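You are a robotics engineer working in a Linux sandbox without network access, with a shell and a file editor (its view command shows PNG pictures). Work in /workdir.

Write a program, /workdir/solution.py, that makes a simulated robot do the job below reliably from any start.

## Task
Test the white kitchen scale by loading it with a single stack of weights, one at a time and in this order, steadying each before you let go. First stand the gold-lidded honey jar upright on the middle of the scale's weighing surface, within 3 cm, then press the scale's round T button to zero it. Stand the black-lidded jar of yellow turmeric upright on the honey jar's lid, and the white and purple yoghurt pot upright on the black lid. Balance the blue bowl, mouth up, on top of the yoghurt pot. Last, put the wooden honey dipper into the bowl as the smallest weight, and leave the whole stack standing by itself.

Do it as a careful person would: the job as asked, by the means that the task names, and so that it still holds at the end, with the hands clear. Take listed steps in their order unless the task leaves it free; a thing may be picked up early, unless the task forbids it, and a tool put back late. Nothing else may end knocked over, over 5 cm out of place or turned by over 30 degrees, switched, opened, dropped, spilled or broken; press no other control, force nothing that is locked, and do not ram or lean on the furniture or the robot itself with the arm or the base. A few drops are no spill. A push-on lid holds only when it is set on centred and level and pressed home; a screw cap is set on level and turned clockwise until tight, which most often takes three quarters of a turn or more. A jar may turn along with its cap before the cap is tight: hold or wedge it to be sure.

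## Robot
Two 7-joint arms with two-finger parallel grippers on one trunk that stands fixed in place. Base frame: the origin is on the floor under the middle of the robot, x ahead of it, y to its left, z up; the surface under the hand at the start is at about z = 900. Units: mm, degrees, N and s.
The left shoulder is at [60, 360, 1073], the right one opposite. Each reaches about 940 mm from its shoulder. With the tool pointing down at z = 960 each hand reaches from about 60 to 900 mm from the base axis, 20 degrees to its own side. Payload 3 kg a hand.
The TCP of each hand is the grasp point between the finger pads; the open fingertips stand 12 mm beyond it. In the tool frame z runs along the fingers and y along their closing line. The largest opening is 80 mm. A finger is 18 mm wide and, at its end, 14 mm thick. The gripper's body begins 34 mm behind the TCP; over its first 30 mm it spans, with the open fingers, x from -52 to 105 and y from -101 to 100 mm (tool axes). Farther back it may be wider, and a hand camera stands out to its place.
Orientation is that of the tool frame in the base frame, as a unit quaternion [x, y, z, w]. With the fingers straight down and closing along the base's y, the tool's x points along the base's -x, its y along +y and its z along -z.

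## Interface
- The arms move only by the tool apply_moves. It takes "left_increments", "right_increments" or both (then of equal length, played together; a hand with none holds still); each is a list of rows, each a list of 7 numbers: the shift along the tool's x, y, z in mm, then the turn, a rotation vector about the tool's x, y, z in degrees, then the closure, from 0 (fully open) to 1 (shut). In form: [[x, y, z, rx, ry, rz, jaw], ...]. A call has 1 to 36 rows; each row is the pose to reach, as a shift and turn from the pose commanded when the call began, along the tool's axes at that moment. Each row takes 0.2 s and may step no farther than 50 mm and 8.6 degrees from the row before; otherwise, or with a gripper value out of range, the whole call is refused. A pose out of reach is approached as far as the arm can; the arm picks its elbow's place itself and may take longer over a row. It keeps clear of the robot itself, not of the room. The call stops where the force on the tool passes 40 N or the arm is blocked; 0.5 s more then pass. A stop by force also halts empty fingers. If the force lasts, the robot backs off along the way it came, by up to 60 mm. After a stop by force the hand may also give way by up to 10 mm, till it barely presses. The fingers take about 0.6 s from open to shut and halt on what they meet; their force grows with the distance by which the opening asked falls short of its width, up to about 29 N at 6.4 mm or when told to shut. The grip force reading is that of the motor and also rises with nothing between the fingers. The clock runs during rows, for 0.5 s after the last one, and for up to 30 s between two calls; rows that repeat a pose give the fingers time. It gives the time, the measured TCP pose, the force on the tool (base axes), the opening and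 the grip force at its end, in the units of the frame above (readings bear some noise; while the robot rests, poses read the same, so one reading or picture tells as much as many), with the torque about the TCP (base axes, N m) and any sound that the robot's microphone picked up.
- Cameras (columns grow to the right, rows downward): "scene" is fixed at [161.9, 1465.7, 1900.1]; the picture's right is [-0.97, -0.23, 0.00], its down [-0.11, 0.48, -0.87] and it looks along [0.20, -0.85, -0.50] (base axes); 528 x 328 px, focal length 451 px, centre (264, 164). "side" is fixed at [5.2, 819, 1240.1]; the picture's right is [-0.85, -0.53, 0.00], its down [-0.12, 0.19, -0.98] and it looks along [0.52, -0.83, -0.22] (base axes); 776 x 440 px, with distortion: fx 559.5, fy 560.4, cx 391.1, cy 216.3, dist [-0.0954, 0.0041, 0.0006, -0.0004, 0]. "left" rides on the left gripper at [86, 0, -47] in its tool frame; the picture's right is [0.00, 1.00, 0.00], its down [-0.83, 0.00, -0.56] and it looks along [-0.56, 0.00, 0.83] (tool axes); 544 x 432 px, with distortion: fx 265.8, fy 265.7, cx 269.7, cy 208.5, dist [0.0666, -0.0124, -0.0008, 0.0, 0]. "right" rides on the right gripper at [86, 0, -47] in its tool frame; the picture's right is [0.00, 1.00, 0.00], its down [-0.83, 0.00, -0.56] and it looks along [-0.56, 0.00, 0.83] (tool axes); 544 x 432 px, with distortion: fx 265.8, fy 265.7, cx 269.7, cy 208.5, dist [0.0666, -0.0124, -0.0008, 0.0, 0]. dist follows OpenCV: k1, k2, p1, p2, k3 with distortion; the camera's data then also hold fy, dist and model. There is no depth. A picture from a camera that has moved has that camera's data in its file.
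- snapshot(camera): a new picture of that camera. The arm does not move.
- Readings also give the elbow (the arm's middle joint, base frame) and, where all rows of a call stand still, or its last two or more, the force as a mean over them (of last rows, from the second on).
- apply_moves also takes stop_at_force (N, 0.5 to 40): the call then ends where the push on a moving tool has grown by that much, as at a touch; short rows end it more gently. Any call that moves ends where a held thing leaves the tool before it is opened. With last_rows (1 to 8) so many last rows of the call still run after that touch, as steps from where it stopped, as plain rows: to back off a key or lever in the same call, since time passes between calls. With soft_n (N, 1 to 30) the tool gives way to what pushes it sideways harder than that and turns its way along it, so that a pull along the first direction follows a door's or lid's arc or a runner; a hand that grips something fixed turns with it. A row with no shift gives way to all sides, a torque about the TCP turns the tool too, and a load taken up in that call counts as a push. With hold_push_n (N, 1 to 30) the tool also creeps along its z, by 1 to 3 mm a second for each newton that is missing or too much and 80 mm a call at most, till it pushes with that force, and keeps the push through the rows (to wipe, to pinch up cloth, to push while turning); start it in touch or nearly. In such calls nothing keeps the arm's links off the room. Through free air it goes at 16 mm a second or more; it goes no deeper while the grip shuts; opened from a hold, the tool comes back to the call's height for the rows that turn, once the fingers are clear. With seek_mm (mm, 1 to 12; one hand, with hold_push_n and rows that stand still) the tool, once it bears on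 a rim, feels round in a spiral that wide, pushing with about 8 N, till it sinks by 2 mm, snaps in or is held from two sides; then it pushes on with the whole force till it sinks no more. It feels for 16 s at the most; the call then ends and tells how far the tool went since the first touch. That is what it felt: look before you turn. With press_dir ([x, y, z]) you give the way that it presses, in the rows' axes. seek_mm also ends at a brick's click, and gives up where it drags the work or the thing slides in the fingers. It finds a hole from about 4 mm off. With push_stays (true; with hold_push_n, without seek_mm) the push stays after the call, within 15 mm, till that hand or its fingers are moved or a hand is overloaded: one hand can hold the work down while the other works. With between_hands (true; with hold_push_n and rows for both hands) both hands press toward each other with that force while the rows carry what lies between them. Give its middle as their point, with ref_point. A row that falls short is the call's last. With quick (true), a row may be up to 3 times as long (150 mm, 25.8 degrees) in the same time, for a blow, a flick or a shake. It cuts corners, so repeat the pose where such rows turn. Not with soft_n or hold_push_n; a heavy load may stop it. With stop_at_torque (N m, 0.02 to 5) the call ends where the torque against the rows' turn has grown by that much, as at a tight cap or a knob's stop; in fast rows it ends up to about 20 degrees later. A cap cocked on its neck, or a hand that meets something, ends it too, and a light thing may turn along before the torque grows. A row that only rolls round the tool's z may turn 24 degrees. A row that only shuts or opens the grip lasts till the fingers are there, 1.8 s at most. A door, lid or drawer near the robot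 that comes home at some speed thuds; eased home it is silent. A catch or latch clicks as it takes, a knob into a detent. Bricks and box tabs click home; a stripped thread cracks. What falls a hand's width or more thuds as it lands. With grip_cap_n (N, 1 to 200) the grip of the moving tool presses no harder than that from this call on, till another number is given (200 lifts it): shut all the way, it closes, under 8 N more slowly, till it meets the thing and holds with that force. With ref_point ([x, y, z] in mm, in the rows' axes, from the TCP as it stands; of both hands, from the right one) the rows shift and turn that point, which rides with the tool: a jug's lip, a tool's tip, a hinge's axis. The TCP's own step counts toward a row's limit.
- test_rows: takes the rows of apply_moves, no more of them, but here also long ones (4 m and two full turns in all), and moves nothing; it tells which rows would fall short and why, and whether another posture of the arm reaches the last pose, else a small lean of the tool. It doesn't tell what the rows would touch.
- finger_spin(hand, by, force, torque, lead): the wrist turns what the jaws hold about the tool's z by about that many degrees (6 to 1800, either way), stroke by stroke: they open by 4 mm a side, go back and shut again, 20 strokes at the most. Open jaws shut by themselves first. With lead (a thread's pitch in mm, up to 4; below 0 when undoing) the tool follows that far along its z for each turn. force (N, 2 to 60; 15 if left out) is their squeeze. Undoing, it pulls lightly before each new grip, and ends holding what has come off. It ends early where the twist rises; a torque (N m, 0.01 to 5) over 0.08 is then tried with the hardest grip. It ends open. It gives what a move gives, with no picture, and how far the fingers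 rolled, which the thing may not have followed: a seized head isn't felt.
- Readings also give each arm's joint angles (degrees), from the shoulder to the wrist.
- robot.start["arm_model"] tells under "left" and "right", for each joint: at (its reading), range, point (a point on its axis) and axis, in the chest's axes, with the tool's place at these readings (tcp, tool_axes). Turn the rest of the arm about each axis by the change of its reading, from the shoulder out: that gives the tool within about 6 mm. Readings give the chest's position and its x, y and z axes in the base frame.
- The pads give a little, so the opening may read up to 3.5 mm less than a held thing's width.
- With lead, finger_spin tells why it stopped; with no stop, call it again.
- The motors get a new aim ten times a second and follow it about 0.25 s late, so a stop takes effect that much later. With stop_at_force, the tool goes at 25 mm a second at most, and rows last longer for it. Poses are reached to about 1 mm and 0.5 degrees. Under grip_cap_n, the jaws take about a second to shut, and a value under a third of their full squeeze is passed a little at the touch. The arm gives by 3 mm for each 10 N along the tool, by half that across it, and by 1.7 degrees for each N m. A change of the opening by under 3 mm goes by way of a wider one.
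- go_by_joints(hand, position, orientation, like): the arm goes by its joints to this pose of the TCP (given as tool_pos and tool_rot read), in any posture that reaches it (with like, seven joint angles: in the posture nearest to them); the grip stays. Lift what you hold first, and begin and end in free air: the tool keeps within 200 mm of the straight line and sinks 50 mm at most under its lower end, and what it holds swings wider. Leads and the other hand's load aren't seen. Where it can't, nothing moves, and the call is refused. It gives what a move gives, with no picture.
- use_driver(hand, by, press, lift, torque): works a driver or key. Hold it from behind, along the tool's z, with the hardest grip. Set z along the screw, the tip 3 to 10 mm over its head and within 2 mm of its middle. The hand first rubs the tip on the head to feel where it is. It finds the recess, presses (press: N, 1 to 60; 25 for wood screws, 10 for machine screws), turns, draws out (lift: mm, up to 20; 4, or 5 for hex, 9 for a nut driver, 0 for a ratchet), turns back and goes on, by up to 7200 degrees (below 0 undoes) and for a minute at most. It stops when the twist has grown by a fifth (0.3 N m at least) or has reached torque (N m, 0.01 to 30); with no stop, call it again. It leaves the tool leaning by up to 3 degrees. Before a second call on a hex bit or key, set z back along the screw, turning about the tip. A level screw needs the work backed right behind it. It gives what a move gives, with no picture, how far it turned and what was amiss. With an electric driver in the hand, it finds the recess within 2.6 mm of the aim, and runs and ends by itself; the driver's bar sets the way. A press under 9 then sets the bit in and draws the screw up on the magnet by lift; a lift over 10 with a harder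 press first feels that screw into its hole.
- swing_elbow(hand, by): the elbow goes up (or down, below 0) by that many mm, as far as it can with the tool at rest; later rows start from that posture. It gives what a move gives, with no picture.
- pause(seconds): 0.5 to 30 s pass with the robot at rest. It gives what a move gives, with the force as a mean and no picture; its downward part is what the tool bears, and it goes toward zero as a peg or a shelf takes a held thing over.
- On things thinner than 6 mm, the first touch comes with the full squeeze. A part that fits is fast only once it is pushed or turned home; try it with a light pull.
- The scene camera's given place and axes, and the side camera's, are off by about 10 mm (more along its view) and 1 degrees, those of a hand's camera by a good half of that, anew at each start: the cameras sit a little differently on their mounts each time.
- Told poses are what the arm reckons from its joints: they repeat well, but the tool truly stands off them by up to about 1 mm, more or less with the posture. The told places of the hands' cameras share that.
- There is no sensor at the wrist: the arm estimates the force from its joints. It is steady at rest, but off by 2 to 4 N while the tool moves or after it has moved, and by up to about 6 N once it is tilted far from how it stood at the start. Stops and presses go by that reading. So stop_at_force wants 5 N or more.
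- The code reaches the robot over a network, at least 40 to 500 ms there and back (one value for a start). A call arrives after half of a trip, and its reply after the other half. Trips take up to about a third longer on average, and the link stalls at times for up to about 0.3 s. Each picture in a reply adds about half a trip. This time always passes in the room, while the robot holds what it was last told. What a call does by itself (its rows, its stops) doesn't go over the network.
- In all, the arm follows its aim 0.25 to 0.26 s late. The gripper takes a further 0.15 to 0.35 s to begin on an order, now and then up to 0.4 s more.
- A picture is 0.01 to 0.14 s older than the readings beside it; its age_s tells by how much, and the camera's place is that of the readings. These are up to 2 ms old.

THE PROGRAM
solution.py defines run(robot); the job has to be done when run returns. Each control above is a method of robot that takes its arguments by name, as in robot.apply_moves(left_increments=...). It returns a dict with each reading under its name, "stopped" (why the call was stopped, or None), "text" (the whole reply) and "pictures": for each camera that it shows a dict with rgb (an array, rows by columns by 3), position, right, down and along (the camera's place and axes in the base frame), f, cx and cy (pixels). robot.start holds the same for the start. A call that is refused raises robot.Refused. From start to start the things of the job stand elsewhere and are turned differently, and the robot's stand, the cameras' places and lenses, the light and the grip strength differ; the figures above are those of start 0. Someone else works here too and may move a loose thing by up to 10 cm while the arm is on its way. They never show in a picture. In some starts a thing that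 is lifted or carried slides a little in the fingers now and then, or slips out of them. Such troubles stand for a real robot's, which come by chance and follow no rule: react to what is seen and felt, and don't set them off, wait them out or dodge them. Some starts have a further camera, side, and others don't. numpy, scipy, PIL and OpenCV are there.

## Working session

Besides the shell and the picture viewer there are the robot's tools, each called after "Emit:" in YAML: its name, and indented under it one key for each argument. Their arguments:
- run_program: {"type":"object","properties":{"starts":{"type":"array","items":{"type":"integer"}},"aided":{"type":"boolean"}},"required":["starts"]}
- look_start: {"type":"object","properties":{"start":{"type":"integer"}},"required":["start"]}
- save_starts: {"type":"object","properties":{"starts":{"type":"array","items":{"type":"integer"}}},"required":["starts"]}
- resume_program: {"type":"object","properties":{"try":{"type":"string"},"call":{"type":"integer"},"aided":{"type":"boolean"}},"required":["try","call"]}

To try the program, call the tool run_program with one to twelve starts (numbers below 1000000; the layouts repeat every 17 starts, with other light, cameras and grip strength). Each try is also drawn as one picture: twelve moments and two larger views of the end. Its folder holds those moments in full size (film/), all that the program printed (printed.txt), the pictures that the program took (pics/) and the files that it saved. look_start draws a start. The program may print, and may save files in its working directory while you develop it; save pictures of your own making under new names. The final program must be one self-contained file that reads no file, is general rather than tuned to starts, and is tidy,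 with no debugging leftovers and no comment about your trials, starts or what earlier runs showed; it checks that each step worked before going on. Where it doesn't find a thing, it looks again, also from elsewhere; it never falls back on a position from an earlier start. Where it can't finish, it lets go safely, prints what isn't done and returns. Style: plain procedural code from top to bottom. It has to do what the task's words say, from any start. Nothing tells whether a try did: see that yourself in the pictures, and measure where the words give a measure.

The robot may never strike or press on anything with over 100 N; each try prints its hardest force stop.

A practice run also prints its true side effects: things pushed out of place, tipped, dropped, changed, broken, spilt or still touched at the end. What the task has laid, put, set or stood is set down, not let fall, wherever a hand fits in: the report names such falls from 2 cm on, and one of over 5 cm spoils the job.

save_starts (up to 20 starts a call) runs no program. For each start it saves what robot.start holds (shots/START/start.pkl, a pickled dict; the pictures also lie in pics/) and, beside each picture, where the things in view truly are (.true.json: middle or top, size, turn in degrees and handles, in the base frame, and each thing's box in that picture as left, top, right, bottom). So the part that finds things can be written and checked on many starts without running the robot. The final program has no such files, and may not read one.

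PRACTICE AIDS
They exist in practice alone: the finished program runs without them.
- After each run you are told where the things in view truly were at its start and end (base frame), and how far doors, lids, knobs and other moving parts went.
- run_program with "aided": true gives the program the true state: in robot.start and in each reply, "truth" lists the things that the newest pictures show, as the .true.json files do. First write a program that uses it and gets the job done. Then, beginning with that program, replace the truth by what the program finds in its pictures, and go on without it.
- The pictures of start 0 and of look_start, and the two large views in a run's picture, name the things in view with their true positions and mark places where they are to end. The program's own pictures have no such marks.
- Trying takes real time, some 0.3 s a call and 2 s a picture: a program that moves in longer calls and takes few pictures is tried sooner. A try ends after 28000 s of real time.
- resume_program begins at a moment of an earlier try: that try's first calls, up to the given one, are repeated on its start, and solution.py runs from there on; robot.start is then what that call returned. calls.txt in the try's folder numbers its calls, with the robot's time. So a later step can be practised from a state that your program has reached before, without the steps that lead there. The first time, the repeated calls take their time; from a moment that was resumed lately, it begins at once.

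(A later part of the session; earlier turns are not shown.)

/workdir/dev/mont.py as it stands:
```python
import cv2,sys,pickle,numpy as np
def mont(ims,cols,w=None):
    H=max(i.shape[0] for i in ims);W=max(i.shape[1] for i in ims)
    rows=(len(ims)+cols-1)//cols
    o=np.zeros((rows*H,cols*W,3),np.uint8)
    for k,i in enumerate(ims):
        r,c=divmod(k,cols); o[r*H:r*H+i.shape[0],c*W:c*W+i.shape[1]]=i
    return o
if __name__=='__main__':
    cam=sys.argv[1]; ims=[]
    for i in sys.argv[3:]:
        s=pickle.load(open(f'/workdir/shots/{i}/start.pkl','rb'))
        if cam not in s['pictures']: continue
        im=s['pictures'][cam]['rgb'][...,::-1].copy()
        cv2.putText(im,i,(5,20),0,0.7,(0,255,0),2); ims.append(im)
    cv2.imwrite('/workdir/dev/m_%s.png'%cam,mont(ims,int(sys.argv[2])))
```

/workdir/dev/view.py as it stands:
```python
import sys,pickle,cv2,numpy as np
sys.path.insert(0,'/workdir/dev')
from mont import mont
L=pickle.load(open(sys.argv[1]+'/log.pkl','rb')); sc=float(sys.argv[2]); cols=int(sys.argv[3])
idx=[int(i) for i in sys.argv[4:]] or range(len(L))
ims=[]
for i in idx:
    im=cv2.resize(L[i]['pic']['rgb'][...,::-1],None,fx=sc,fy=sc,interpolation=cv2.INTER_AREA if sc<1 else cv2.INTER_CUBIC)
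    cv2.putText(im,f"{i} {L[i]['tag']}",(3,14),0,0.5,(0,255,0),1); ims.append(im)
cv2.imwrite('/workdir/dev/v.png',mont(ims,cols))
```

Emit:
run_program:
  starts: [118,123,139,120,130,113,100,116]
  aided: true

```text
start 118: the program ran to its end; ended at 307 s after 180 calls; force stops 0; side effects: none; picture: runs/012_start118/film.png
truly, at the start (base frame, mm): honey jar middle [353.0, -235.0, 948.0], turned 4.0 degrees; kitchen scale pan top [538.0, 50.0, 918.0], turned -90.0 degrees; kitchen scale tare button middle [434.0, -5.0, 919.0], slid to -0.0 (shut 0.0, open 2.0); turmeric jar middle [717.0, 202.0, 943.0], turned 85.0 degrees; lid middle [353.0, -235.0, 992.0], turned 4.0 degrees; yoghurt pot middle [421.0, 281.0, 934.0], turned 69.0 degrees; black jar lid middle [717.0, 202.0, 982.0], turned 85.0 degrees; cereal bowl middle [600.0, -183.0, 934.0], turned -90.0 degrees; honey dipper middle [877.0, -98.0, 908.0], turned -132.0 degrees; tea strainer middle [615.0, -450.0, 924.0], turned 82.0 degrees; glass mug middle [748.0, -450.0, 961.0], turned -125.0 degrees; cooktop plus key middle [628.0, 476.0, 958.0], slid to -0.0 (shut 0.0, open 2.0); lid middle [970.0, -440.0, 1085.0], turned -100.0 degrees; cooktop minus key middle [628.0, 527.0, 958.0], slid to -0.0 (shut 0.0, open 2.0); wooden spoon middle [730.0, 365.0, 908.0], turned 2.0 degrees; glass milk bottle middle [970.0, -440.0, 994.0], turned -100.0 degrees
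truly, at the end (base frame, mm): honey jar middle [539.0, 51.0, 966.0], turned 3.0 degrees; kitchen scale pan top [538.0, 50.0, 918.0], turned -90.0 degrees; kitchen scale tare button middle [434.0, -5.0, 919.0], slid to -0.0 (shut 0.0, open 2.0); turmeric jar middle [537.0, 50.0, 1060.0], turned 85.0 degrees; lid middle [539.0, 51.0, 1010.0], turned 3.0 degrees; yoghurt pot middle [538.0, 51.0, 1141.0], turned 69.0 degrees; black jar lid middle [537.0, 50.0, 1099.0], turned 85.0 degrees; cereal bowl middle [539.0, 51.0, 1208.0], turned -88.0 degrees; honey dipper middle [541.0, 52.0, 1205.0], turned -134.0 degrees; teaspoon middle [400.0, -600.0, 907.0], turned -90.0 degrees
truly, parts that move: kitchen scale tare button slides from 0 (shut) to 2 (open) mm: -0 at the start, -0 to 1.7 on the way, -0 at the end; cooktop plus key slides from 0 (shut) to 2 (open) mm: -0 at the start, -0 to -0 on the way, -0 at the end; cooktop minus key slides from 0 (shut) to 2 (open) mm: -0 at the start, -0 to -0 on the way, -0 at the end; top drawer unit drawer slides from 0 (shut) to 475 (open) mm: 0 at the start, 0 to 0 on the way, 0 at the end; second drawer unit drawer slides from 0 (shut) to 475 (open) mm: 0 at the start, 0 to 0 on the way, 0 at the end; tea cupboard drawer slides from 0 (shut) to 475 (open) mm: 0 at the start, 0 to 0 on the way, 0 at the end; pan cupboard drawer slides from 0 (shut) to 475 (open) mm: 0 at the start, 0 to 0 on the way, 0 at the end

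start 123: the program ran to its end; ended at 264 s after 166 calls; force stops 0; side effects: none; picture: runs/012_start123/film.png
truly, at the start (base frame, mm): honey jar middle [358.0, -303.0, 948.0], turned 46.0 degrees; kitchen scale pan top [438.0, 50.0, 918.0], turned -90.0 degrees; kitchen scale tare button middle [334.0, -5.0, 919.0], slid to -0.0 (shut 0.0, open 2.0); turmeric jar middle [422.0, 375.0, 943.0], turned 151.0 degrees; lid middle [358.0, -303.0, 992.0], turned 46.0 degrees; yoghurt pot middle [301.0, 230.0, 934.0], turned 116.0 degrees; black jar lid middle [422.0, 375.0, 982.0], turned 151.0 degrees; cereal bowl middle [500.0, -183.0, 934.0], turned -90.0 degrees; honey dipper middle [777.0, -98.0, 908.0], turned -132.0 degrees; cooktop plus key middle [528.0, 476.0, 958.0], slid to -0.0 (shut 0.0, open 2.0); glass mug middle [648.0, -450.0, 961.0], turned -125.0 degrees; tea strainer middle [515.0, -450.0, 924.0], turned 82.0 degrees; wooden spoon middle [630.0, 365.0, 908.0], turned 2.0 degrees; cooktop minus key middle [528.0, 527.0, 958.0], slid to -0.0 (shut 0.0, open 2.0); glass mug middle [740.0, 38.0, 969.0], turned -90.0 degrees; lid middle [870.0, -440.0, 1085.0], turned -100.0 degrees
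truly, at the end (base frame, mm): honey jar middle [438.0, 51.0, 966.0], turned 47.0 degrees; kitchen scale pan top [438.0, 50.0, 918.0], turned -90.0 degrees; kitchen scale tare button middle [334.0, -5.0, 919.0], slid to -0.0 (shut 0.0, open 2.0); turmeric jar middle [437.0, 51.0, 1060.0], turned 151.0 degrees; lid middle [438.0, 51.0, 1010.0], turned 47.0 degrees; yoghurt pot middle [438.0, 50.0, 1141.0], turned 116.0 degrees; black jar lid middle [437.0, 51.0, 1099.0], turned 151.0 degrees; cereal bowl middle [439.0, 51.0, 1208.0], turned -89.0 degrees; honey dipper middle [439.0, 51.0, 1204.0], turned -132.0 degrees; cooktop plus key middle [528.0, 476.0, 958.0], slid to -0.0 (shut 0.0, open 2.0); tea strainer middle [515.0, -450.0, 924.0], turned 82.0 degrees; teaspoon middle [300.0, -600.0, 907.0], turned -90.0 degrees
truly, parts that move: kitchen scale tare button slides from 0 (shut) to 2 (open) mm: -0 at the start, -0 to 1.7 on the way, -0 at the end; cooktop plus key slides from 0 (shut) to 2 (open) mm: -0 at the start, -0 to -0 on the way, -0 at the end; cooktop minus key slides from 0 (shut) to 2 (open) mm: -0 at the start, -0 to -0 on the way, -0 at the end; cooktop power key slides from 0 (shut) to 2 (open) mm: -0 at the start, -0 to -0 on the way, -0 at the end; top drawer unit drawer slides from 0 (shut) to 475 (open) mm: 0 at the start, 0 to 0 on the way, 0 at the end

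start 139: the program ran to its end; ended at 307 s after 180 calls; force stops 0; side effects: none; picture: runs/012_start139/film.png
truly, at the start (base frame, mm): honey jar middle [427.0, -384.0, 948.0], turned 83.0 degrees; kitchen scale pan top [538.0, 0.0, 918.0], turned -90.0 degrees; kitchen scale tare button middle [434.0, -55.0, 919.0], slid to -0.0 (shut 0.0, open 2.0); turmeric jar middle [410.0, 169.0, 943.0], turned 168.0 degrees; lid middle [427.0, -384.0, 992.0], turned 83.0 degrees; yoghurt pot middle [384.0, 411.0, 934.0], turned -31.0 degrees; black jar lid middle [410.0, 169.0, 982.0], turned 168.0 degrees; cereal bowl middle [600.0, -233.0, 934.0], turned -90.0 degrees; honey dipper middle [877.0, -148.0, 908.0], turned -132.0 degrees; cooktop plus key middle [628.0, 426.0, 958.0], slid to -0.0 (shut 0.0, open 2.0); tea strainer middle [615.0, -500.0, 924.0], turned 82.0 degrees; kitchen scale middle [520.0, 0.0, 909.0], turned -90.0 degrees; glass mug middle [748.0, -500.0, 961.0], turned -125.0 degrees; cooktop minus key middle [628.0, 477.0, 958.0], slid to -0.0 (shut 0.0, open 2.0); wooden spoon middle [730.0, 315.0, 908.0], turned 2.0 degrees; dried flower middle [794.0, 104.0, 921.0], turned -90.0 degrees
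truly, at the end (base frame, mm): honey jar middle [538.0, -1.0, 966.0], turned 83.0 degrees; kitchen scale pan top [538.0, 0.0, 918.0], turned -90.0 degrees; kitchen scale tare button middle [434.0, -55.0, 919.0], slid to -0.0 (shut 0.0, open 2.0); turmeric jar middle [537.0, -1.0, 1060.0], turned 168.0 degrees; lid middle [538.0, -1.0, 1010.0], turned 83.0 degrees; yoghurt pot middle [538.0, 0.0, 1141.0], turned -32.0 degrees; black jar lid middle [537.0, -1.0, 1099.0], turned 168.0 degrees; cereal bowl middle [538.0, 1.0, 1208.0], turned -89.0 degrees; honey dipper middle [539.0, 1.0, 1204.0], turned -135.0 degrees
truly, parts that move: kitchen scale tare button slides from 0 (shut) to 2 (open) mm: -0 at the start, -0 to 1.5 on the way, -0 at the end; cooktop plus key slides from 0 (shut) to 2 (open) mm: -0 at the start, -0 to -0 on the way, -0 at the end; cooktop minus key slides from 0 (shut) to 2 (open) mm: -0 at the start, -0 to -0 on the way, -0 at the end; top drawer unit drawer slides from 0 (shut) to 475 (open) mm: 0 at the start, 0 to 0 on the way, 0 at the end; pan cupboard drawer slides from 0 (shut) to 475 (open) mm: 0 at the start, 0 to 0 on the way, 0 at the end; cooktop power key slides from 0 (shut) to 2 (open) mm: -0 at the start, -0 to -0 on the way, -0 at the end

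start 120: the program ran to its end; ended at 284 s after 180 calls; force stops 0; side effects: none; picture: runs/012_start120/film.png
truly, at the start (base frame, mm): honey jar middle [337.0, -388.0, 948.0], turned 175.0 degrees; kitchen scale pan top [488.0, 50.0, 918.0], turned -90.0 degrees; turmeric jar middle [617.0, 196.0, 943.0], turned -144.0 degrees; lid middle [337.0, -388.0, 992.0], turned 175.0 degrees; yoghurt pot middle [369.0, 286.0, 934.0], turned -123.0 degrees; black jar lid middle [617.0, 196.0, 982.0], turned -144.0 degrees; cereal bowl middle [550.0, -183.0, 934.0], turned -90.0 degrees; honey dipper middle [827.0, -98.0, 908.0], turned -132.0 degrees; glass mug middle [698.0, -450.0, 961.0], turned -125.0 degrees; tea strainer middle [565.0, -450.0, 924.0], turned 82.0 degrees; lid middle [920.0, -440.0, 1085.0], turned -100.0 degrees; cooktop plus key middle [578.0, 476.0, 958.0], slid to -0.0 (shut 0.0, open 2.0); wooden spoon middle [680.0, 365.0, 908.0], turned 2.0 degrees; cooktop minus key middle [578.0, 527.0, 958.0], slid to -0.0 (shut 0.0, open 2.0); glass milk bottle middle [920.0, -440.0, 994.0], turned -100.0 degrees; glass mug middle [790.0, 38.0, 969.0], turned -90.0 degrees
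truly, at the end (base frame, mm): honey jar middle [486.0, 52.0, 966.0], turned 177.0 degrees; kitchen scale pan top [488.0, 50.0, 918.0], turned -90.0 degrees; kitchen scale tare button middle [384.0, -5.0, 919.0], slid to -0.0 (shut 0.0, open 2.0); turmeric jar middle [487.0, 49.0, 1060.0], turned -144.0 degrees; lid middle [486.0, 52.0, 1010.0], turned 177.0 degrees; yoghurt pot middle [487.0, 49.0, 1141.0], turned -123.0 degrees; black jar lid middle [487.0, 49.0, 1099.0], turned -144.0 degrees; cereal bowl middle [489.0, 49.0, 1208.0], turned -86.0 degrees; honey dipper middle [490.0, 50.0, 1205.0], turned -134.0 degrees; cooktop plus key middle [578.0, 476.0, 958.0], slid to -0.0 (shut 0.0, open 2.0); cooktop minus key middle [578.0, 527.0, 958.0], slid to -0.0 (shut 0.0, open 2.0); tea strainer middle [565.0, -450.0, 924.0], turned 82.0 degrees; teaspoon middle [350.0, -600.0, 907.0], turned -90.0 degrees
truly, parts that move: cooktop plus key slides from 0 (shut) to 2 (open) mm: -0 at the start, -0 to -0 on the way, -0 at the end; cooktop minus key slides from 0 (shut) to 2 (open) mm: -0 at the start, -0 to -0 on the way, -0 at the end; kitchen scale tare button slides from 0 (shut) to 2 (open) mm: -0 at the start, -0 to 1.6 on the way, -0 at the end; top drawer unit drawer slides from 0 (shut) to 475 (open) mm: 0 at the start, 0 to 0 on the way, 0 at the end; second drawer unit drawer slides from 0 (shut) to 475 (open) mm: 0 at the start, 0 to 0 on the way, 0 at the end; tea cupboard drawer slides from 0 (shut) to 475 (open) mm: 0 at the start, 0 to 0 on the way, 0 at the end; cooktop power key slides from 0 (shut) to 2 (open) mm: -0 at the start, -0 to -0 on the way, -0 at the end

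start 130: the program ran to its end; ended at 308 s after 180 calls; force stops 0; side effects: none; picture: runs/012_start130/film.png
truly, at the start (base frame, mm): honey jar middle [387.0, -97.0, 948.0], turned -105.0 degrees; kitchen scale pan top [488.0, 50.0, 918.0], turned -90.0 degrees; kitchen scale tare button middle [384.0, -5.0, 919.0], slid to -0.0 (shut 0.0, open 2.0); turmeric jar middle [517.0, 274.0, 943.0], turned -58.0 degrees; lid middle [387.0, -97.0, 992.0], turned -105.0 degrees; yoghurt pot middle [383.0, 271.0, 934.0], turned -21.0 degrees; black jar lid middle [517.0, 274.0, 982.0], turned -58.0 degrees; cereal bowl middle [550.0, -183.0, 934.0], turned -90.0 degrees; honey dipper middle [827.0, -98.0, 908.0], turned -132.0 degrees; wooden spoon middle [680.0, 365.0, 908.0], turned 2.0 degrees; cooktop plus key middle [578.0, 476.0, 958.0], slid to -0.0 (shut 0.0, open 2.0); dried flower middle [744.0, 154.0, 921.0], turned -90.0 degrees; cooktop minus key middle [578.0, 527.0, 958.0], slid to -0.0 (shut 0.0, open 2.0); dried flower middle [793.0, 175.0, 922.0], turned -90.0 degrees; glass mug middle [790.0, 38.0, 969.0], turned -90.0 degrees; kitchen scale middle [470.0, 50.0, 909.0], turned -90.0 degrees
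truly, at the end (base frame, mm): honey jar middle [487.0, 50.0, 966.0], turned -164.0 degrees; kitchen scale pan top [488.0, 50.0, 918.0], turned -90.0 degrees; kitchen scale tare button middle [384.0, -5.0, 919.0], slid to -0.0 (shut 0.0, open 2.0); turmeric jar middle [487.0, 48.0, 1060.0], turned -58.0 degrees; lid middle [487.0, 50.0, 1010.0], turned -164.0 degrees; yoghurt pot middle [487.0, 50.0, 1141.0], turned -20.0 degrees; black jar lid middle [487.0, 48.0, 1099.0], turned -58.0 degrees; cereal bowl middle [487.0, 50.0, 1208.0], turned -89.0 degrees; honey dipper middle [487.0, 49.0, 1204.0], turned -134.0 degrees; cooktop plus key middle [578.0, 476.0, 958.0], slid to -0.0 (shut 0.0, open 2.0); cooktop minus key middle [578.0, 527.0, 958.0], slid to -0.0 (shut 0.0, open 2.0); tea strainer middle [565.0, -450.0, 924.0], turned 82.0 degrees; teaspoon middle [350.0, -600.0, 907.0], turned -90.0 degrees
truly, parts that move: kitchen scale tare button slides from 0 (shut) to 2 (open) mm: -0 at the start, -0 to 1.4 on the way, -0 at the end; cooktop plus key slides from 0 (shut) to 2 (open) mm: -0 at the start, -0 to -0 on the way, -0 at the end; cooktop minus key slides from 0 (shut) to 2 (open) mm: -0 at the start, -0 to -0 on the way, -0 at the end; top drawer unit drawer slides from 0 (shut) to 475 (open) mm: 0 at the start, 0 to 0 on the way, 0 at the end; second drawer unit drawer slides from 0 (shut) to 475 (open) mm: 0 at the start, 0 to 0 on the way, 0 at the end; tea cupboard drawer slides from 0 (shut) to 475 (open) mm: 0 at the start, 0 to 0 on the way, 0 at the end

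start 113: the program ran to its end; ended at 321 s after 180 calls; force stops 0; side effects: none; picture: runs/012_start113/film.png
truly, at the start (base frame, mm): honey jar middle [387.0, -97.0, 948.0], turned -105.0 degrees; kitchen scale pan top [488.0, 50.0, 918.0], turned -90.0 degrees; kitchen scale tare button middle [384.0, -5.0, 919.0], slid to -0.0 (shut 0.0, open 2.0); turmeric jar middle [517.0, 274.0, 943.0], turned -58.0 degrees; lid middle [387.0, -97.0, 992.0], turned -105.0 degrees; yoghurt pot middle [383.0, 271.0, 934.0], turned -21.0 degrees; black jar lid middle [517.0, 274.0, 982.0], turned -58.0 degrees; cereal bowl middle [550.0, -183.0, 934.0], turned -90.0 degrees; honey dipper middle [827.0, -98.0, 908.0], turned -132.0 degrees; cooktop plus key middle [578.0, 476.0, 958.0], slid to -0.0 (shut 0.0, open 2.0); cooktop minus key middle [578.0, 527.0, 958.0], slid to -0.0 (shut 0.0, open 2.0); wooden spoon middle [680.0, 365.0, 908.0], turned 2.0 degrees; kitchen scale middle [470.0, 50.0, 909.0], turned -90.0 degrees; tea strainer middle [565.0, -450.0, 924.0], turned 82.0 degrees; glass mug middle [698.0, -450.0, 961.0], turned -125.0 degrees; dried flower middle [744.0, 154.0, 921.0], turned -90.0 degrees
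truly, at the end (base frame, mm): honey jar middle [488.0, 52.0, 966.0], turned -164.0 degrees; kitchen scale pan top [488.0, 50.0, 918.0], turned -90.0 degrees; kitchen scale tare button middle [384.0, -5.0, 919.0], slid to -0.0 (shut 0.0, open 2.0); turmeric jar middle [488.0, 51.0, 1060.0], turned -59.0 degrees; lid middle [488.0, 52.0, 1010.0], turned -164.0 degrees; yoghurt pot middle [488.0, 50.0, 1141.0], turned -20.0 degrees; black jar lid middle [488.0, 51.0, 1099.0], turned -59.0 degrees; cereal bowl middle [489.0, 51.0, 1208.0], turned -89.0 degrees; honey dipper middle [489.0, 51.0, 1204.0], turned -134.0 degrees; cooktop plus key middle [578.0, 476.0, 958.0], slid to -0.0 (shut 0.0, open 2.0); cooktop minus key middle [578.0, 527.0, 958.0], slid to -0.0 (shut 0.0, open 2.0); tea strainer middle [565.0, -450.0, 924.0], turned 82.0 degrees; teaspoon middle [350.0, -600.0, 907.0], turned -90.0 degrees
truly, parts that move: kitchen scale tare button slides from 0 (shut) to 2 (open) mm: -0 at the start, -0 to 1.6 on the way, -0 at the end; cooktop plus key slides from 0 (shut) to 2 (open) mm: -0 at the start, -0 to -0 on the way, -0 at the end; cooktop minus key slides from 0 (shut) to 2 (open) mm: -0 at the start, -0 to -0 on the way, -0 at the end; top drawer unit drawer slides from 0 (shut) to 475 (open) mm: 0 at the start, 0 to 0 on the way, 0 at the end; second drawer unit drawer slides from 0 (shut) to 475 (open) mm: 0 at the start, 0 to 0 on the way, 0 at the end; tea cupboard drawer slides from 0 (shut) to 475 (open) mm: 0 at the start, 0 to 0 on the way, 0 at the end

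start 100: the program ran to its end; ended at 275 s after 182 calls; force stops 0; side effects: none; picture: runs/012_start100/film.png
truly, at the start (base frame, mm): honey jar middle [505.0, -195.0, 948.0], turned -47.0 degrees; kitchen scale pan top [588.0, 50.0, 918.0], turned -90.0 degrees; kitchen scale tare button middle [484.0, -5.0, 919.0], slid to -0.0 (shut 0.0, open 2.0); turmeric jar middle [614.0, 209.0, 943.0], turned -57.0 degrees; lid middle [505.0, -195.0, 992.0], turned -47.0 degrees; yoghurt pot middle [430.0, 308.0, 934.0], turned 109.0 degrees; black jar lid middle [614.0, 209.0, 982.0], turned -57.0 degrees; cereal bowl middle [650.0, -183.0, 934.0], turned -90.0 degrees; honey dipper middle [927.0, -98.0, 908.0], turned -132.0 degrees; tea strainer middle [665.0, -450.0, 924.0], turned 82.0 degrees; kitchen scale middle [570.0, 50.0, 909.0], turned -90.0 degrees; glass mug middle [798.0, -450.0, 961.0], turned -125.0 degrees; cooktop plus key middle [678.0, 476.0, 958.0], slid to -0.0 (shut 0.0, open 2.0)
truly, at the end (base frame, mm): honey jar middle [589.0, 51.0, 966.0], turned -47.0 degrees; kitchen scale pan top [588.0, 50.0, 918.0], turned -90.0 degrees; kitchen scale tare button middle [484.0, -5.0, 919.0], slid to -0.0 (shut 0.0, open 2.0); turmeric jar middle [587.0, 50.0, 1060.0], turned 3.0 degrees; lid middle [589.0, 51.0, 1010.0], turned -47.0 degrees; yoghurt pot middle [588.0, 49.0, 1141.0], turned 110.0 degrees; black jar lid middle [587.0, 50.0, 1099.0], turned 3.0 degrees; cereal bowl middle [587.0, 50.0, 1208.0], turned -88.0 degrees; honey dipper middle [941.0, -101.0, 908.0], turned -148.0 degrees
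truly, parts that move: kitchen scale tare button slides from 0 (shut) to 2 (open) mm: -0 at the start, -0 to 1.5 on the way, -0 at the end; cooktop plus key slides from 0 (shut) to 2 (open) mm: -0 at the start, -0 to -0 on the way, -0 at the end; cooktop minus key slides from 0 (shut) to 2 (open) mm: -0 at the start, -0 to -0 on the way, -0 at the end; top drawer unit drawer slides from 0 (shut) to 475 (open) mm: 0 at the start, 0 to 0 on the way, 0 at the end; second drawer unit drawer slides from 0 (shut) to 475 (open) mm: 0 at the start, 0 to 0 on the way, 0 at the end; tea cupboard drawer slides from 0 (shut) to 475 (open) mm: 0 at the start, 0 to 0 on the way, 0 at the end; pan cupboard drawer slides from 0 (shut) to 475 (open) mm: 0 at the start, 0 to 0 on the way, 0 at the end

start 116: the program ran to its end; ended at 310 s after 198 calls; force stops 0; side effects: none; picture: runs/012_start116/film.png
truly, at the start (base frame, mm): honey jar middle [350.0, -103.0, 948.0], turned 18.0 degrees; kitchen scale pan top [488.0, 50.0, 918.0], turned -90.0 degrees; turmeric jar middle [572.0, 224.0, 943.0], turned -16.0 degrees; lid middle [350.0, -103.0, 992.0], turned 18.0 degrees; yoghurt pot middle [431.0, 425.0, 934.0], turned 162.0 degrees; black jar lid middle [572.0, 224.0, 982.0], turned -16.0 degrees; cereal bowl middle [550.0, -183.0, 934.0], turned -90.0 degrees; honey dipper middle [827.0, -98.0, 908.0], turned -132.0 degrees; cooktop plus key middle [578.0, 476.0, 958.0], slid to -0.0 (shut 0.0, open 2.0); cooktop minus key middle [578.0, 527.0, 958.0], slid to -0.0 (shut 0.0, open 2.0); wooden spoon middle [680.0, 365.0, 908.0], turned 2.0 degrees; steel saucepan middle [730.0, 657.0, 1020.0], turned 106.0 degrees; induction cooktop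 middle [715.0, 570.0, 929.0], turned -90.0 degrees; cooktop power key middle [578.0, 661.0, 958.0], slid to -0.0 (shut 0.0, open 2.0); tea strainer middle [565.0, -450.0, 924.0], turned 82.0 degrees; kitchen scale middle [470.0, 50.0, 909.0], turned -90.0 degrees
truly, at the end (base frame, mm): honey jar middle [488.0, 50.0, 966.0], turned 19.0 degrees; kitchen scale pan top [488.0, 50.0, 918.0], turned -90.0 degrees; kitchen scale tare button middle [384.0, -5.0, 919.0], slid to -0.0 (shut 0.0, open 2.0); turmeric jar middle [489.0, 50.0, 1060.0], turned 43.0 degrees; lid middle [488.0, 50.0, 1010.0], turned 19.0 degrees; yoghurt pot middle [488.0, 50.0, 1141.0], turned 163.0 degrees; black jar lid middle [489.0, 50.0, 1099.0], turned 43.0 degrees; cereal bowl middle [488.0, 50.0, 1208.0], turned -89.0 degrees; honey dipper middle [488.0, 49.0, 1204.0], turned -134.0 degrees; cooktop plus key middle [578.0, 476.0, 958.0], slid to -0.0 (shut 0.0, open 2.0); cooktop minus key middle [578.0, 527.0, 958.0], slid to -0.0 (shut 0.0, open 2.0); tea strainer middle [565.0, -450.0, 924.0], turned 82.0 degrees; teaspoon middle [350.0, -600.0, 907.0], turned -90.0 degrees
truly, parts that move: cooktop plus key slides from 0 (shut) to 2 (open) mm: -0 at the start, -0 to -0 on the way, -0 at the end; cooktop minus key slides from 0 (shut) to 2 (open) mm: -0 at the start, -0 to -0 on the way, -0 at the end; cooktop power key slides from 0 (shut) to 2 (open) mm: -0 at the start, -0 to -0 on the way, -0 at the end; kitchen scale tare button slides from 0 (shut) to 2 (open) mm: -0 at the start, -0 to 1.5 on the way, -0 at the end; top drawer unit drawer slides from 0 (shut) to 475 (open) mm: 0 at the start, 0 to 0 on the way, 0 at the end; second drawer unit drawer slides from 0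 (shut) to 475 (open) mm: 0 at the start, 0 to 0 on the way, 0 at the end; pan cupboard drawer slides from 0 (shut) to 475 (open) mm: 0 at the start, 0 to 0 on the way, 0 at the end
```

```bash
cd /workdir; grep -A28 "===== honey dipper 0" runs/012_start100/out.txt | cut -c1-200; grep -c LOST runs/012*/out.txt; grep -c MOVED runs/012*/out.txt; python3 - <<'E'
import pickle,cv2,sys
sys.path.insert(0,'dev')
from mont import mont
ims=[]
for s in (118,123,120,130,113,100):
    L=pickle.load(open(f'runs/012_start{s}/log.pkl','rb'))
    for i in (0,1):
        im=L[i]['pic']['rgb'][:380,:,::-1].copy(); cv2.putText(im,str(s),(3,14),0,0.5,(0,255,0),1); ims.append(im)
cv2.imwrite('dev/v.png',cv2.resize(mont(ims,4),None,fx=.8,fy=.8,interpolation=cv2.INTER_AREA))
E
```

```text
===== honey dipper 0 231.4
go right [ 850.4 -118.5 1046. ] -> [ 849.5 -120.  1043.9] ang 0.6 None [-2.0, -1.1, 1.4]
    honey dipper [927.0, -98.0, 908.0] yaw -132.0 tilt 6 [892.0, 924.0] 
    honey dipper [927.0, -98.0, 908.0] yaw -132.0 tilt 6 [892.0, 924.0] 
go right [ 901.6 -126.2  917. ] -> [ 897.3 -126.2  927.2] ang 0.3 None [-1.6, -0.8, 1.6]
grip right 1 0.0 20.6 [-4.5, -3.0, 9.3] None
    honey dipper [939.0, -102.0, 910.0] yaw -148.0 tilt 16 [895.0, 925.0] 
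go right [ 871.6 -146.2  977. ] -> [ 871.  -144.9  970.8] ang 0.6 None [-2.3, -0.7, 1.3]
    honey dipper [939.0, -102.0, 908.0] yaw -148.0 tilt 18 [890.0, 926.0] 
LOST
===== honey dipper 1 242.7
go right [ 862.4 -122.5 1046. ] -> [ 861.7 -126.2 1039.3] ang 2.2 None [-0.9, 0.4, 1.3]
    honey dipper [939.0, -102.0, 908.0] yaw -148.0 tilt 18 [890.0, 926.0] 
    honey dipper [939.0, -102.0, 908.0] yaw -148.0 tilt 18 [890.0, 926.0] 
go right [ 906.8 -122.1  917. ] -> [ 899.6 -123.   933.3] ang 0.1 None [-2.2, -0.1, 2.3]
grip right 1 0.0 20.5 [-2.9, -0.9, 4.4] None
    honey dipper [941.0, -101.0, 908.0] yaw -148.0 tilt 23 [890.0, 927.0] 
    honey dipper [941.0, -101.0, 908.0] yaw -148.0 tilt 23 [890.0, 927.0] 
LOST
===== honey dipper 2 252.0
go right [ 864.4 -121.5 1046. ] -> [ 865.9 -126.  1033. ] ang 1.6 None [-1.9, -0.6, 1.4]
    honey dipper [941.0, -101.0, 908.0] yaw -148.0 tilt 23 [890.0, 927.0] 
    honey dipper [941.0, -101.0, 908.0] yaw -148.0 tilt 23 [890.0, 927.0] 
go right [ 908.8 -121.1  917. ] -> [ 898.7 -121.2  947.2] ang 0.2 None [-1.8, 0.0, 2.1]
grip right 1 0.0 20.8 [-2.0, -0.6, 2.3] None
    honey dipper [941.0, -101.0, 908.0] yaw -148.0 tilt 23 [890.0, 927.0] 
    honey dipper [941.0, -101.0, 908.0] yaw -148.0 tilt 23 [890.0, 927.0] 
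LOST
===== honey dipper 3 260.4
runs/012_start100/out.txt:4
runs/012_start113/out.txt:0
runs/012_start116/out.txt:1
runs/012_start118/out.txt:0
runs/012_start120/out.txt:0
runs/012_start123/out.txt:0
runs/012_start130/out.txt:0
runs/012_start139/out.txt:0
runs/012_start100/out.txt:0
runs/012_start113/out.txt:0
runs/012_start116/out.txt:1
runs/012_start118/out.txt:0
runs/012_start120/out.txt:0
runs/012_start123/out.txt:0
runs/012_start130/out.txt:0
runs/012_start139/out.txt:0
```

View /workdir/dev/v.png

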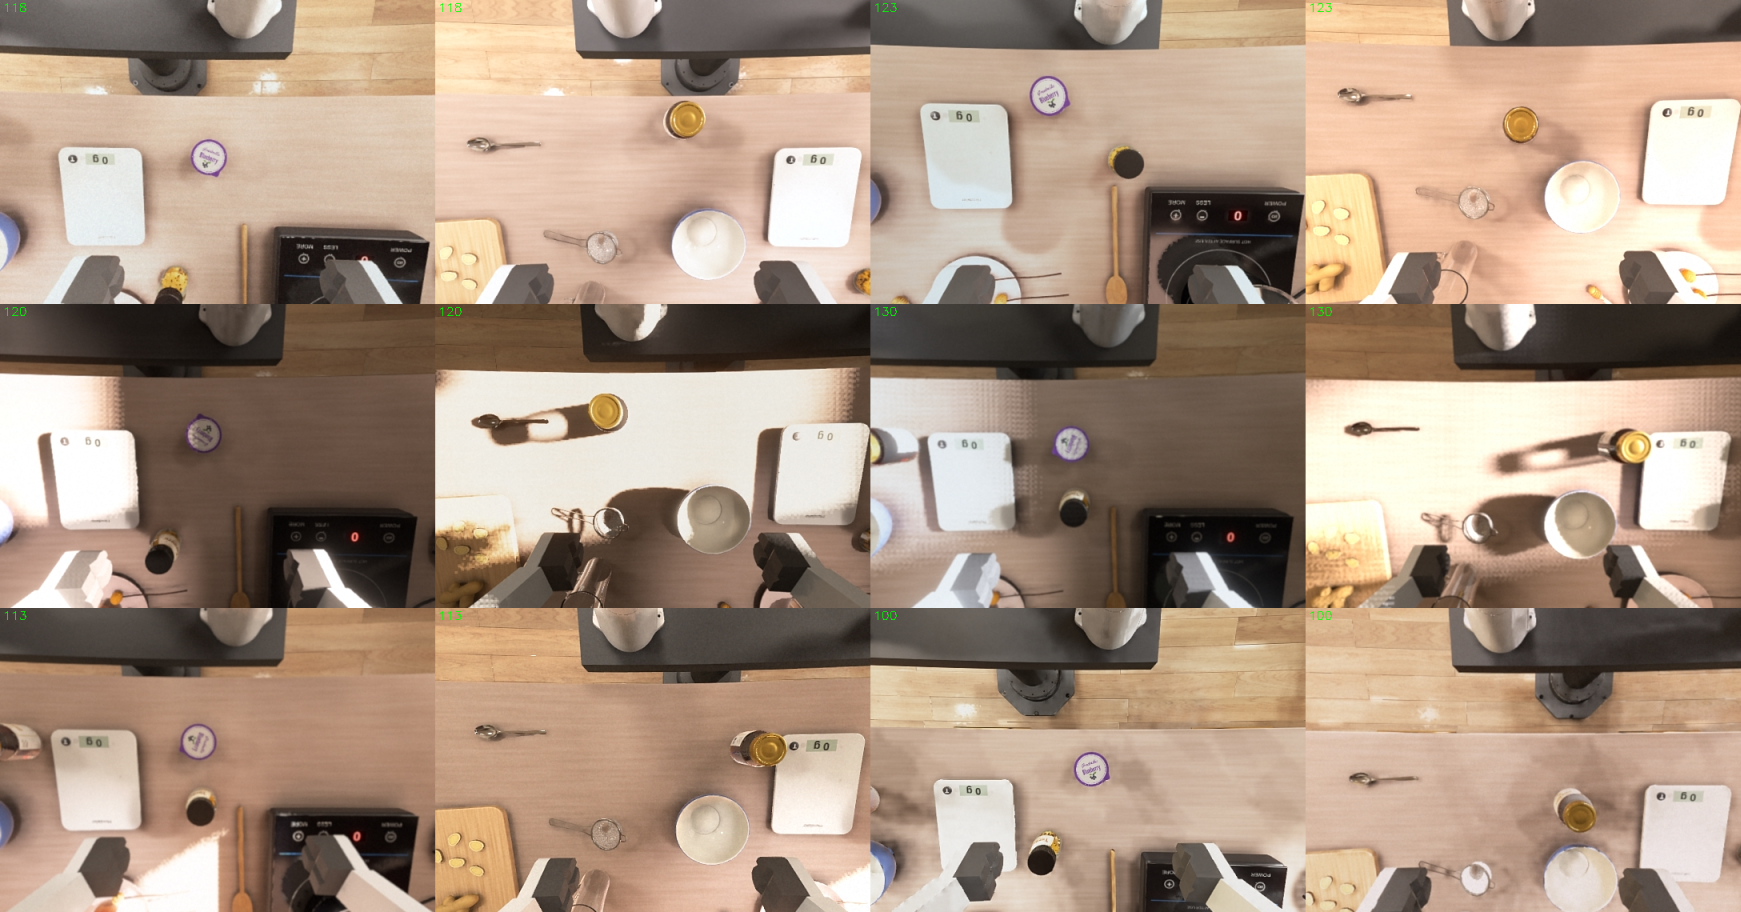

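```bash
cd /workdir; python3 - <<'E'
import pickle,cv2,sys
sys.path.insert(0,'dev')
from mont import mont
L=pickle.load(open(f'runs/012_start120/log.pkl','rb'))
print([(i,l['tag']) for i,l in enumerate(L) if any(k in l['tag'] for k in('look','near','placed','display','watch','far'))])
E
python3 dev/view.py runs/012_start120 0.62 5 4 5 7 9 12 13 15 18 20 21 27 28 29 30 37 38 45 46 51 53
```

```text
[(20, 'honey jar look'), (21, 'honey jar near'), (27, 'honey jar placed'), (28, 'display'), (29, 'display'), (30, 'turmeric jar look'), (31, 'turmeric jar near'), (37, 'turmeric jar placed'), (38, 'yoghurt pot look'), (39, 'yoghurt pot near'), (45, 'yoghurt pot placed'), (46, 'cereal bowl look'), (47, 'cereal bowl near'), (51, 'bowl watch'), (53, 'bowl placed'), (54, 'dipper far'), (55, 'dipper far'), (56, 'dipper look'), (57, 'dipper near'), (61, 'dipper look'), (62, 'dipper near'), (67, 'dipper placed')]
```

View /workdir/dev/v.png

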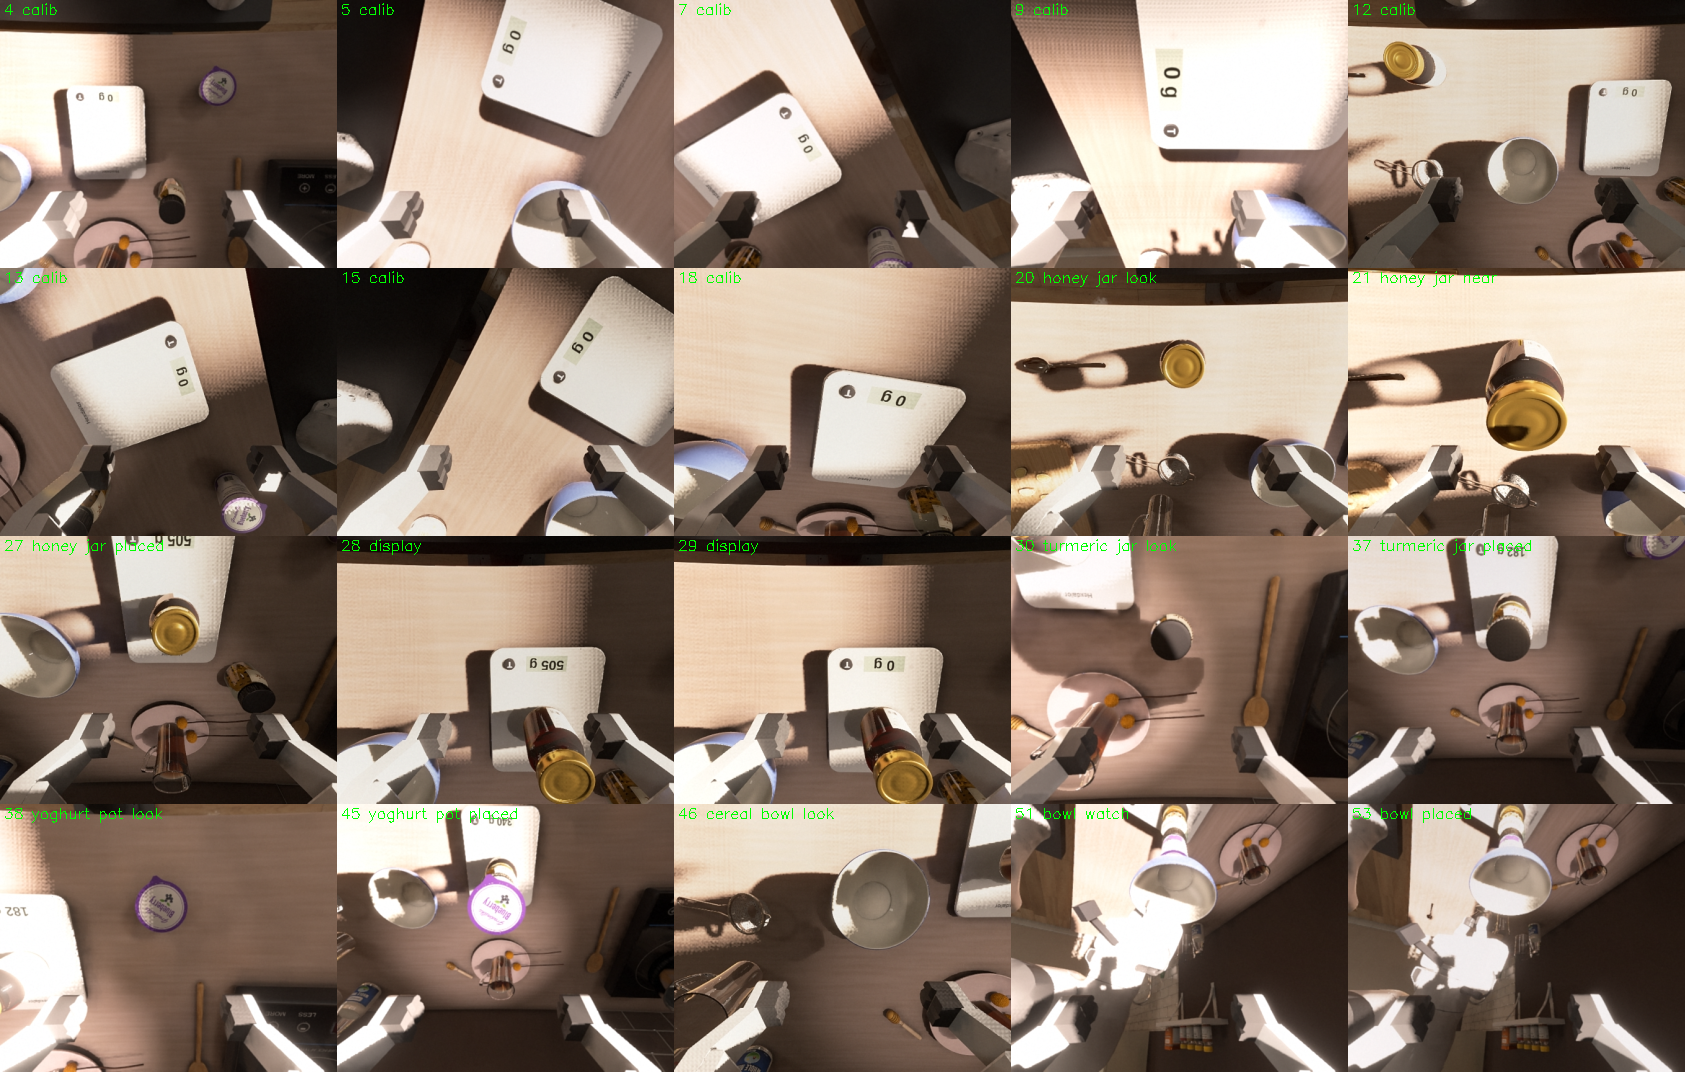

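```bash
cd /workdir; cat > dev/data.py <<'E'
import pickle,glob,numpy as np
RUNS=sorted(glob.glob('/workdir/runs/005_*')+glob.glob('/workdir/runs/006_*')+glob.glob('/workdir/runs/012_*'))
def load(r): return pickle.load(open(r+'/log.pkl','rb'))
def tops(l):
    """true top-circle centres of upright things in a log entry"""
    o={}
    for t in l['truth'] or []:
        n=t['name']
        if n=='kitchen scale tare button': o['button']=np.array(t['handles'][0],float)
        if n=='kitchen scale pan': o['pan']=np.array(t['top'],float)
        if n=='honey dipper': o['dipper']=np.array(list(t['centre'])+[t['yaw']],float)
        k={'lid':'honey','black jar lid':'turmeric','yoghurt pot':'yoghurt','cereal bowl':'bowl'}.get(n)
        if k and t['size'][0]>50 and t['tilt']<4: o[k]=np.array(list(t['centre'][:2])+[t['foot_top_z'][1]],float)
    return o
E
cat > dev/see0.py <<'E'
import numpy as np, cv2
from scipy.spatial.transform import Rotation as Rot
from scipy import ndimage
def to_pixels(pic, points):
    d = np.asarray(points,float) - pic['position']
    depth = np.maximum(d @ pic['along'], 1e-3)
    x, y = d @ pic['right'] / depth, d @ pic['down'] / depth
    r2 = np.minimum(x * x + y * y, 4.0)
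    k1, k2, p1, p2, k3 = pic['dist']
    gain = 1 + r2 * (k1 + r2 * (k2 + r2 * k3))
    u = x * gain + 2 * p1 * x * y + p2 * (r2 + 2 * x * x)
    v = y * gain + p1 * (r2 + 2 * y * y) + 2 * p2 * x * y
    return np.stack([pic['f'] * u + pic['cx'], pic['fy'] * v + pic['cy']], -1)
def prep(l):
    pic=dict(l['pic']); h=l['cam']
    for k in('position','right','down','along'): pic[k]=np.array(pic[k],float)
    p=np.array(l['r'][h+'_tool_pos']); R=Rot.from_quat(l['r'][h+'_tool_rot']); w=l['r'][h+'_gripper_width']/2
    m=np.ones(pic['rgb'].shape[:2],np.uint8)
    for s in(-1,1):
        box=[[x,s*(w+y),z] for z,x0,ys in((14,11,(-3,17)),(-10,13,(-3,22)),(-40,16,(4,48))) for x in(-x0,x0) for y in ys]
        cv2.fillConvexPoly(m,cv2.convexHull(to_pixels(pic,p+R.apply(box)).round().astype(np.int32)),0)
    pic['free']=m
    return pic
def top_view(pic,centre,half,step):
    n=int(half/step); a=np.arange(-n,n+1)*step
    pts=np.stack(np.broadcast_arrays(centre[0]+a[:,None],centre[1]+a[None,:],centre[2]),-1)
    px=to_pixels(pic,pts).astype(np.float32)
    rgb=cv2.remap(pic['rgb'].astype(np.float32),px,None,cv2.INTER_LINEAR,borderMode=cv2.BORDER_REPLICATE)
    seen=cv2.remap(pic['free'],px,None,cv2.INTER_NEAREST).astype(np.float32)
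    r,g,b=rgb.transpose(2,0,1); top=rgb.max(2)+12
    V=dict(pts=pts,step=step,rgb=rgb,seen=seen,light=np.log(rgb.mean(2)+12),yellow=(np.minimum(r,g)-b)/top,purple=(b-g)/top,blue=(b-r)/top,red=(r-g)/top)
    e=0;m=0
    for c,w in((V['light'],1),(V['yellow'],2),(V['red'],2)):
        c=cv2.GaussianBlur(c,(0,0),0.8)
        gr=w*(cv2.Sobel(c,-1,0,1)+1j*cv2.Sobel(c,-1,1,0))/8
        e=e+gr*gr; m=m+abs(gr)**2
    V['edge']=e/(m+0.015**2)*seen
    return V
def corr(a,k): return cv2.filter2D(np.ascontiguousarray(a,np.float32),-1,k.astype(np.float32),borderType=cv2.BORDER_CONSTANT)
def grid(V,r):
    n=int(r/V['step'])+2; a=np.arange(-n,n+1)*V['step']; return a[:,None]+1j*a[None,:]
def ring(V,r):
    g=grid(V,r); w=np.maximum(0,1-abs(abs(g)-r)/V['step']/1.2); w/=w.sum(); k=w*np.exp(2j*np.angle(g))
    return corr(V['edge'].real,k.real)+corr(V['edge'].imag,k.imag)
def band(V,name,r0,r1):
    g=abs(grid(V,r1)); k=((g>=r0)&(g<=r1))*1.0; k/=k.sum()
    s=corr(V['seen'],k)
    return s if name=='seen' else corr(V[name]*V['seen'],k)/(s+1e-3)
E
cat > dev/e1.py <<'E'
import sys; sys.path.insert(0,'/workdir/dev')
from see0 import *; from data import *
from mont import mont
L=load('runs/012_start120'); ims=[]
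for i in (1,20,31,57):
    p=prep(L[i]); im=p['rgb'][...,::-1].copy(); im[p['free']==0,1]=200; ims.append(im)
for r,i in(('runs/006_start5',42),('runs/006_start1',51)):
    p=prep(load(r)[i]); im=p['rgb'][...,::-1].copy(); im[p['free']==0,1]=200; ims.append(im)
cv2.imwrite('dev/v.png',mont(ims,3))
E
python3 dev/e1.py
```

```text
(no output)
```

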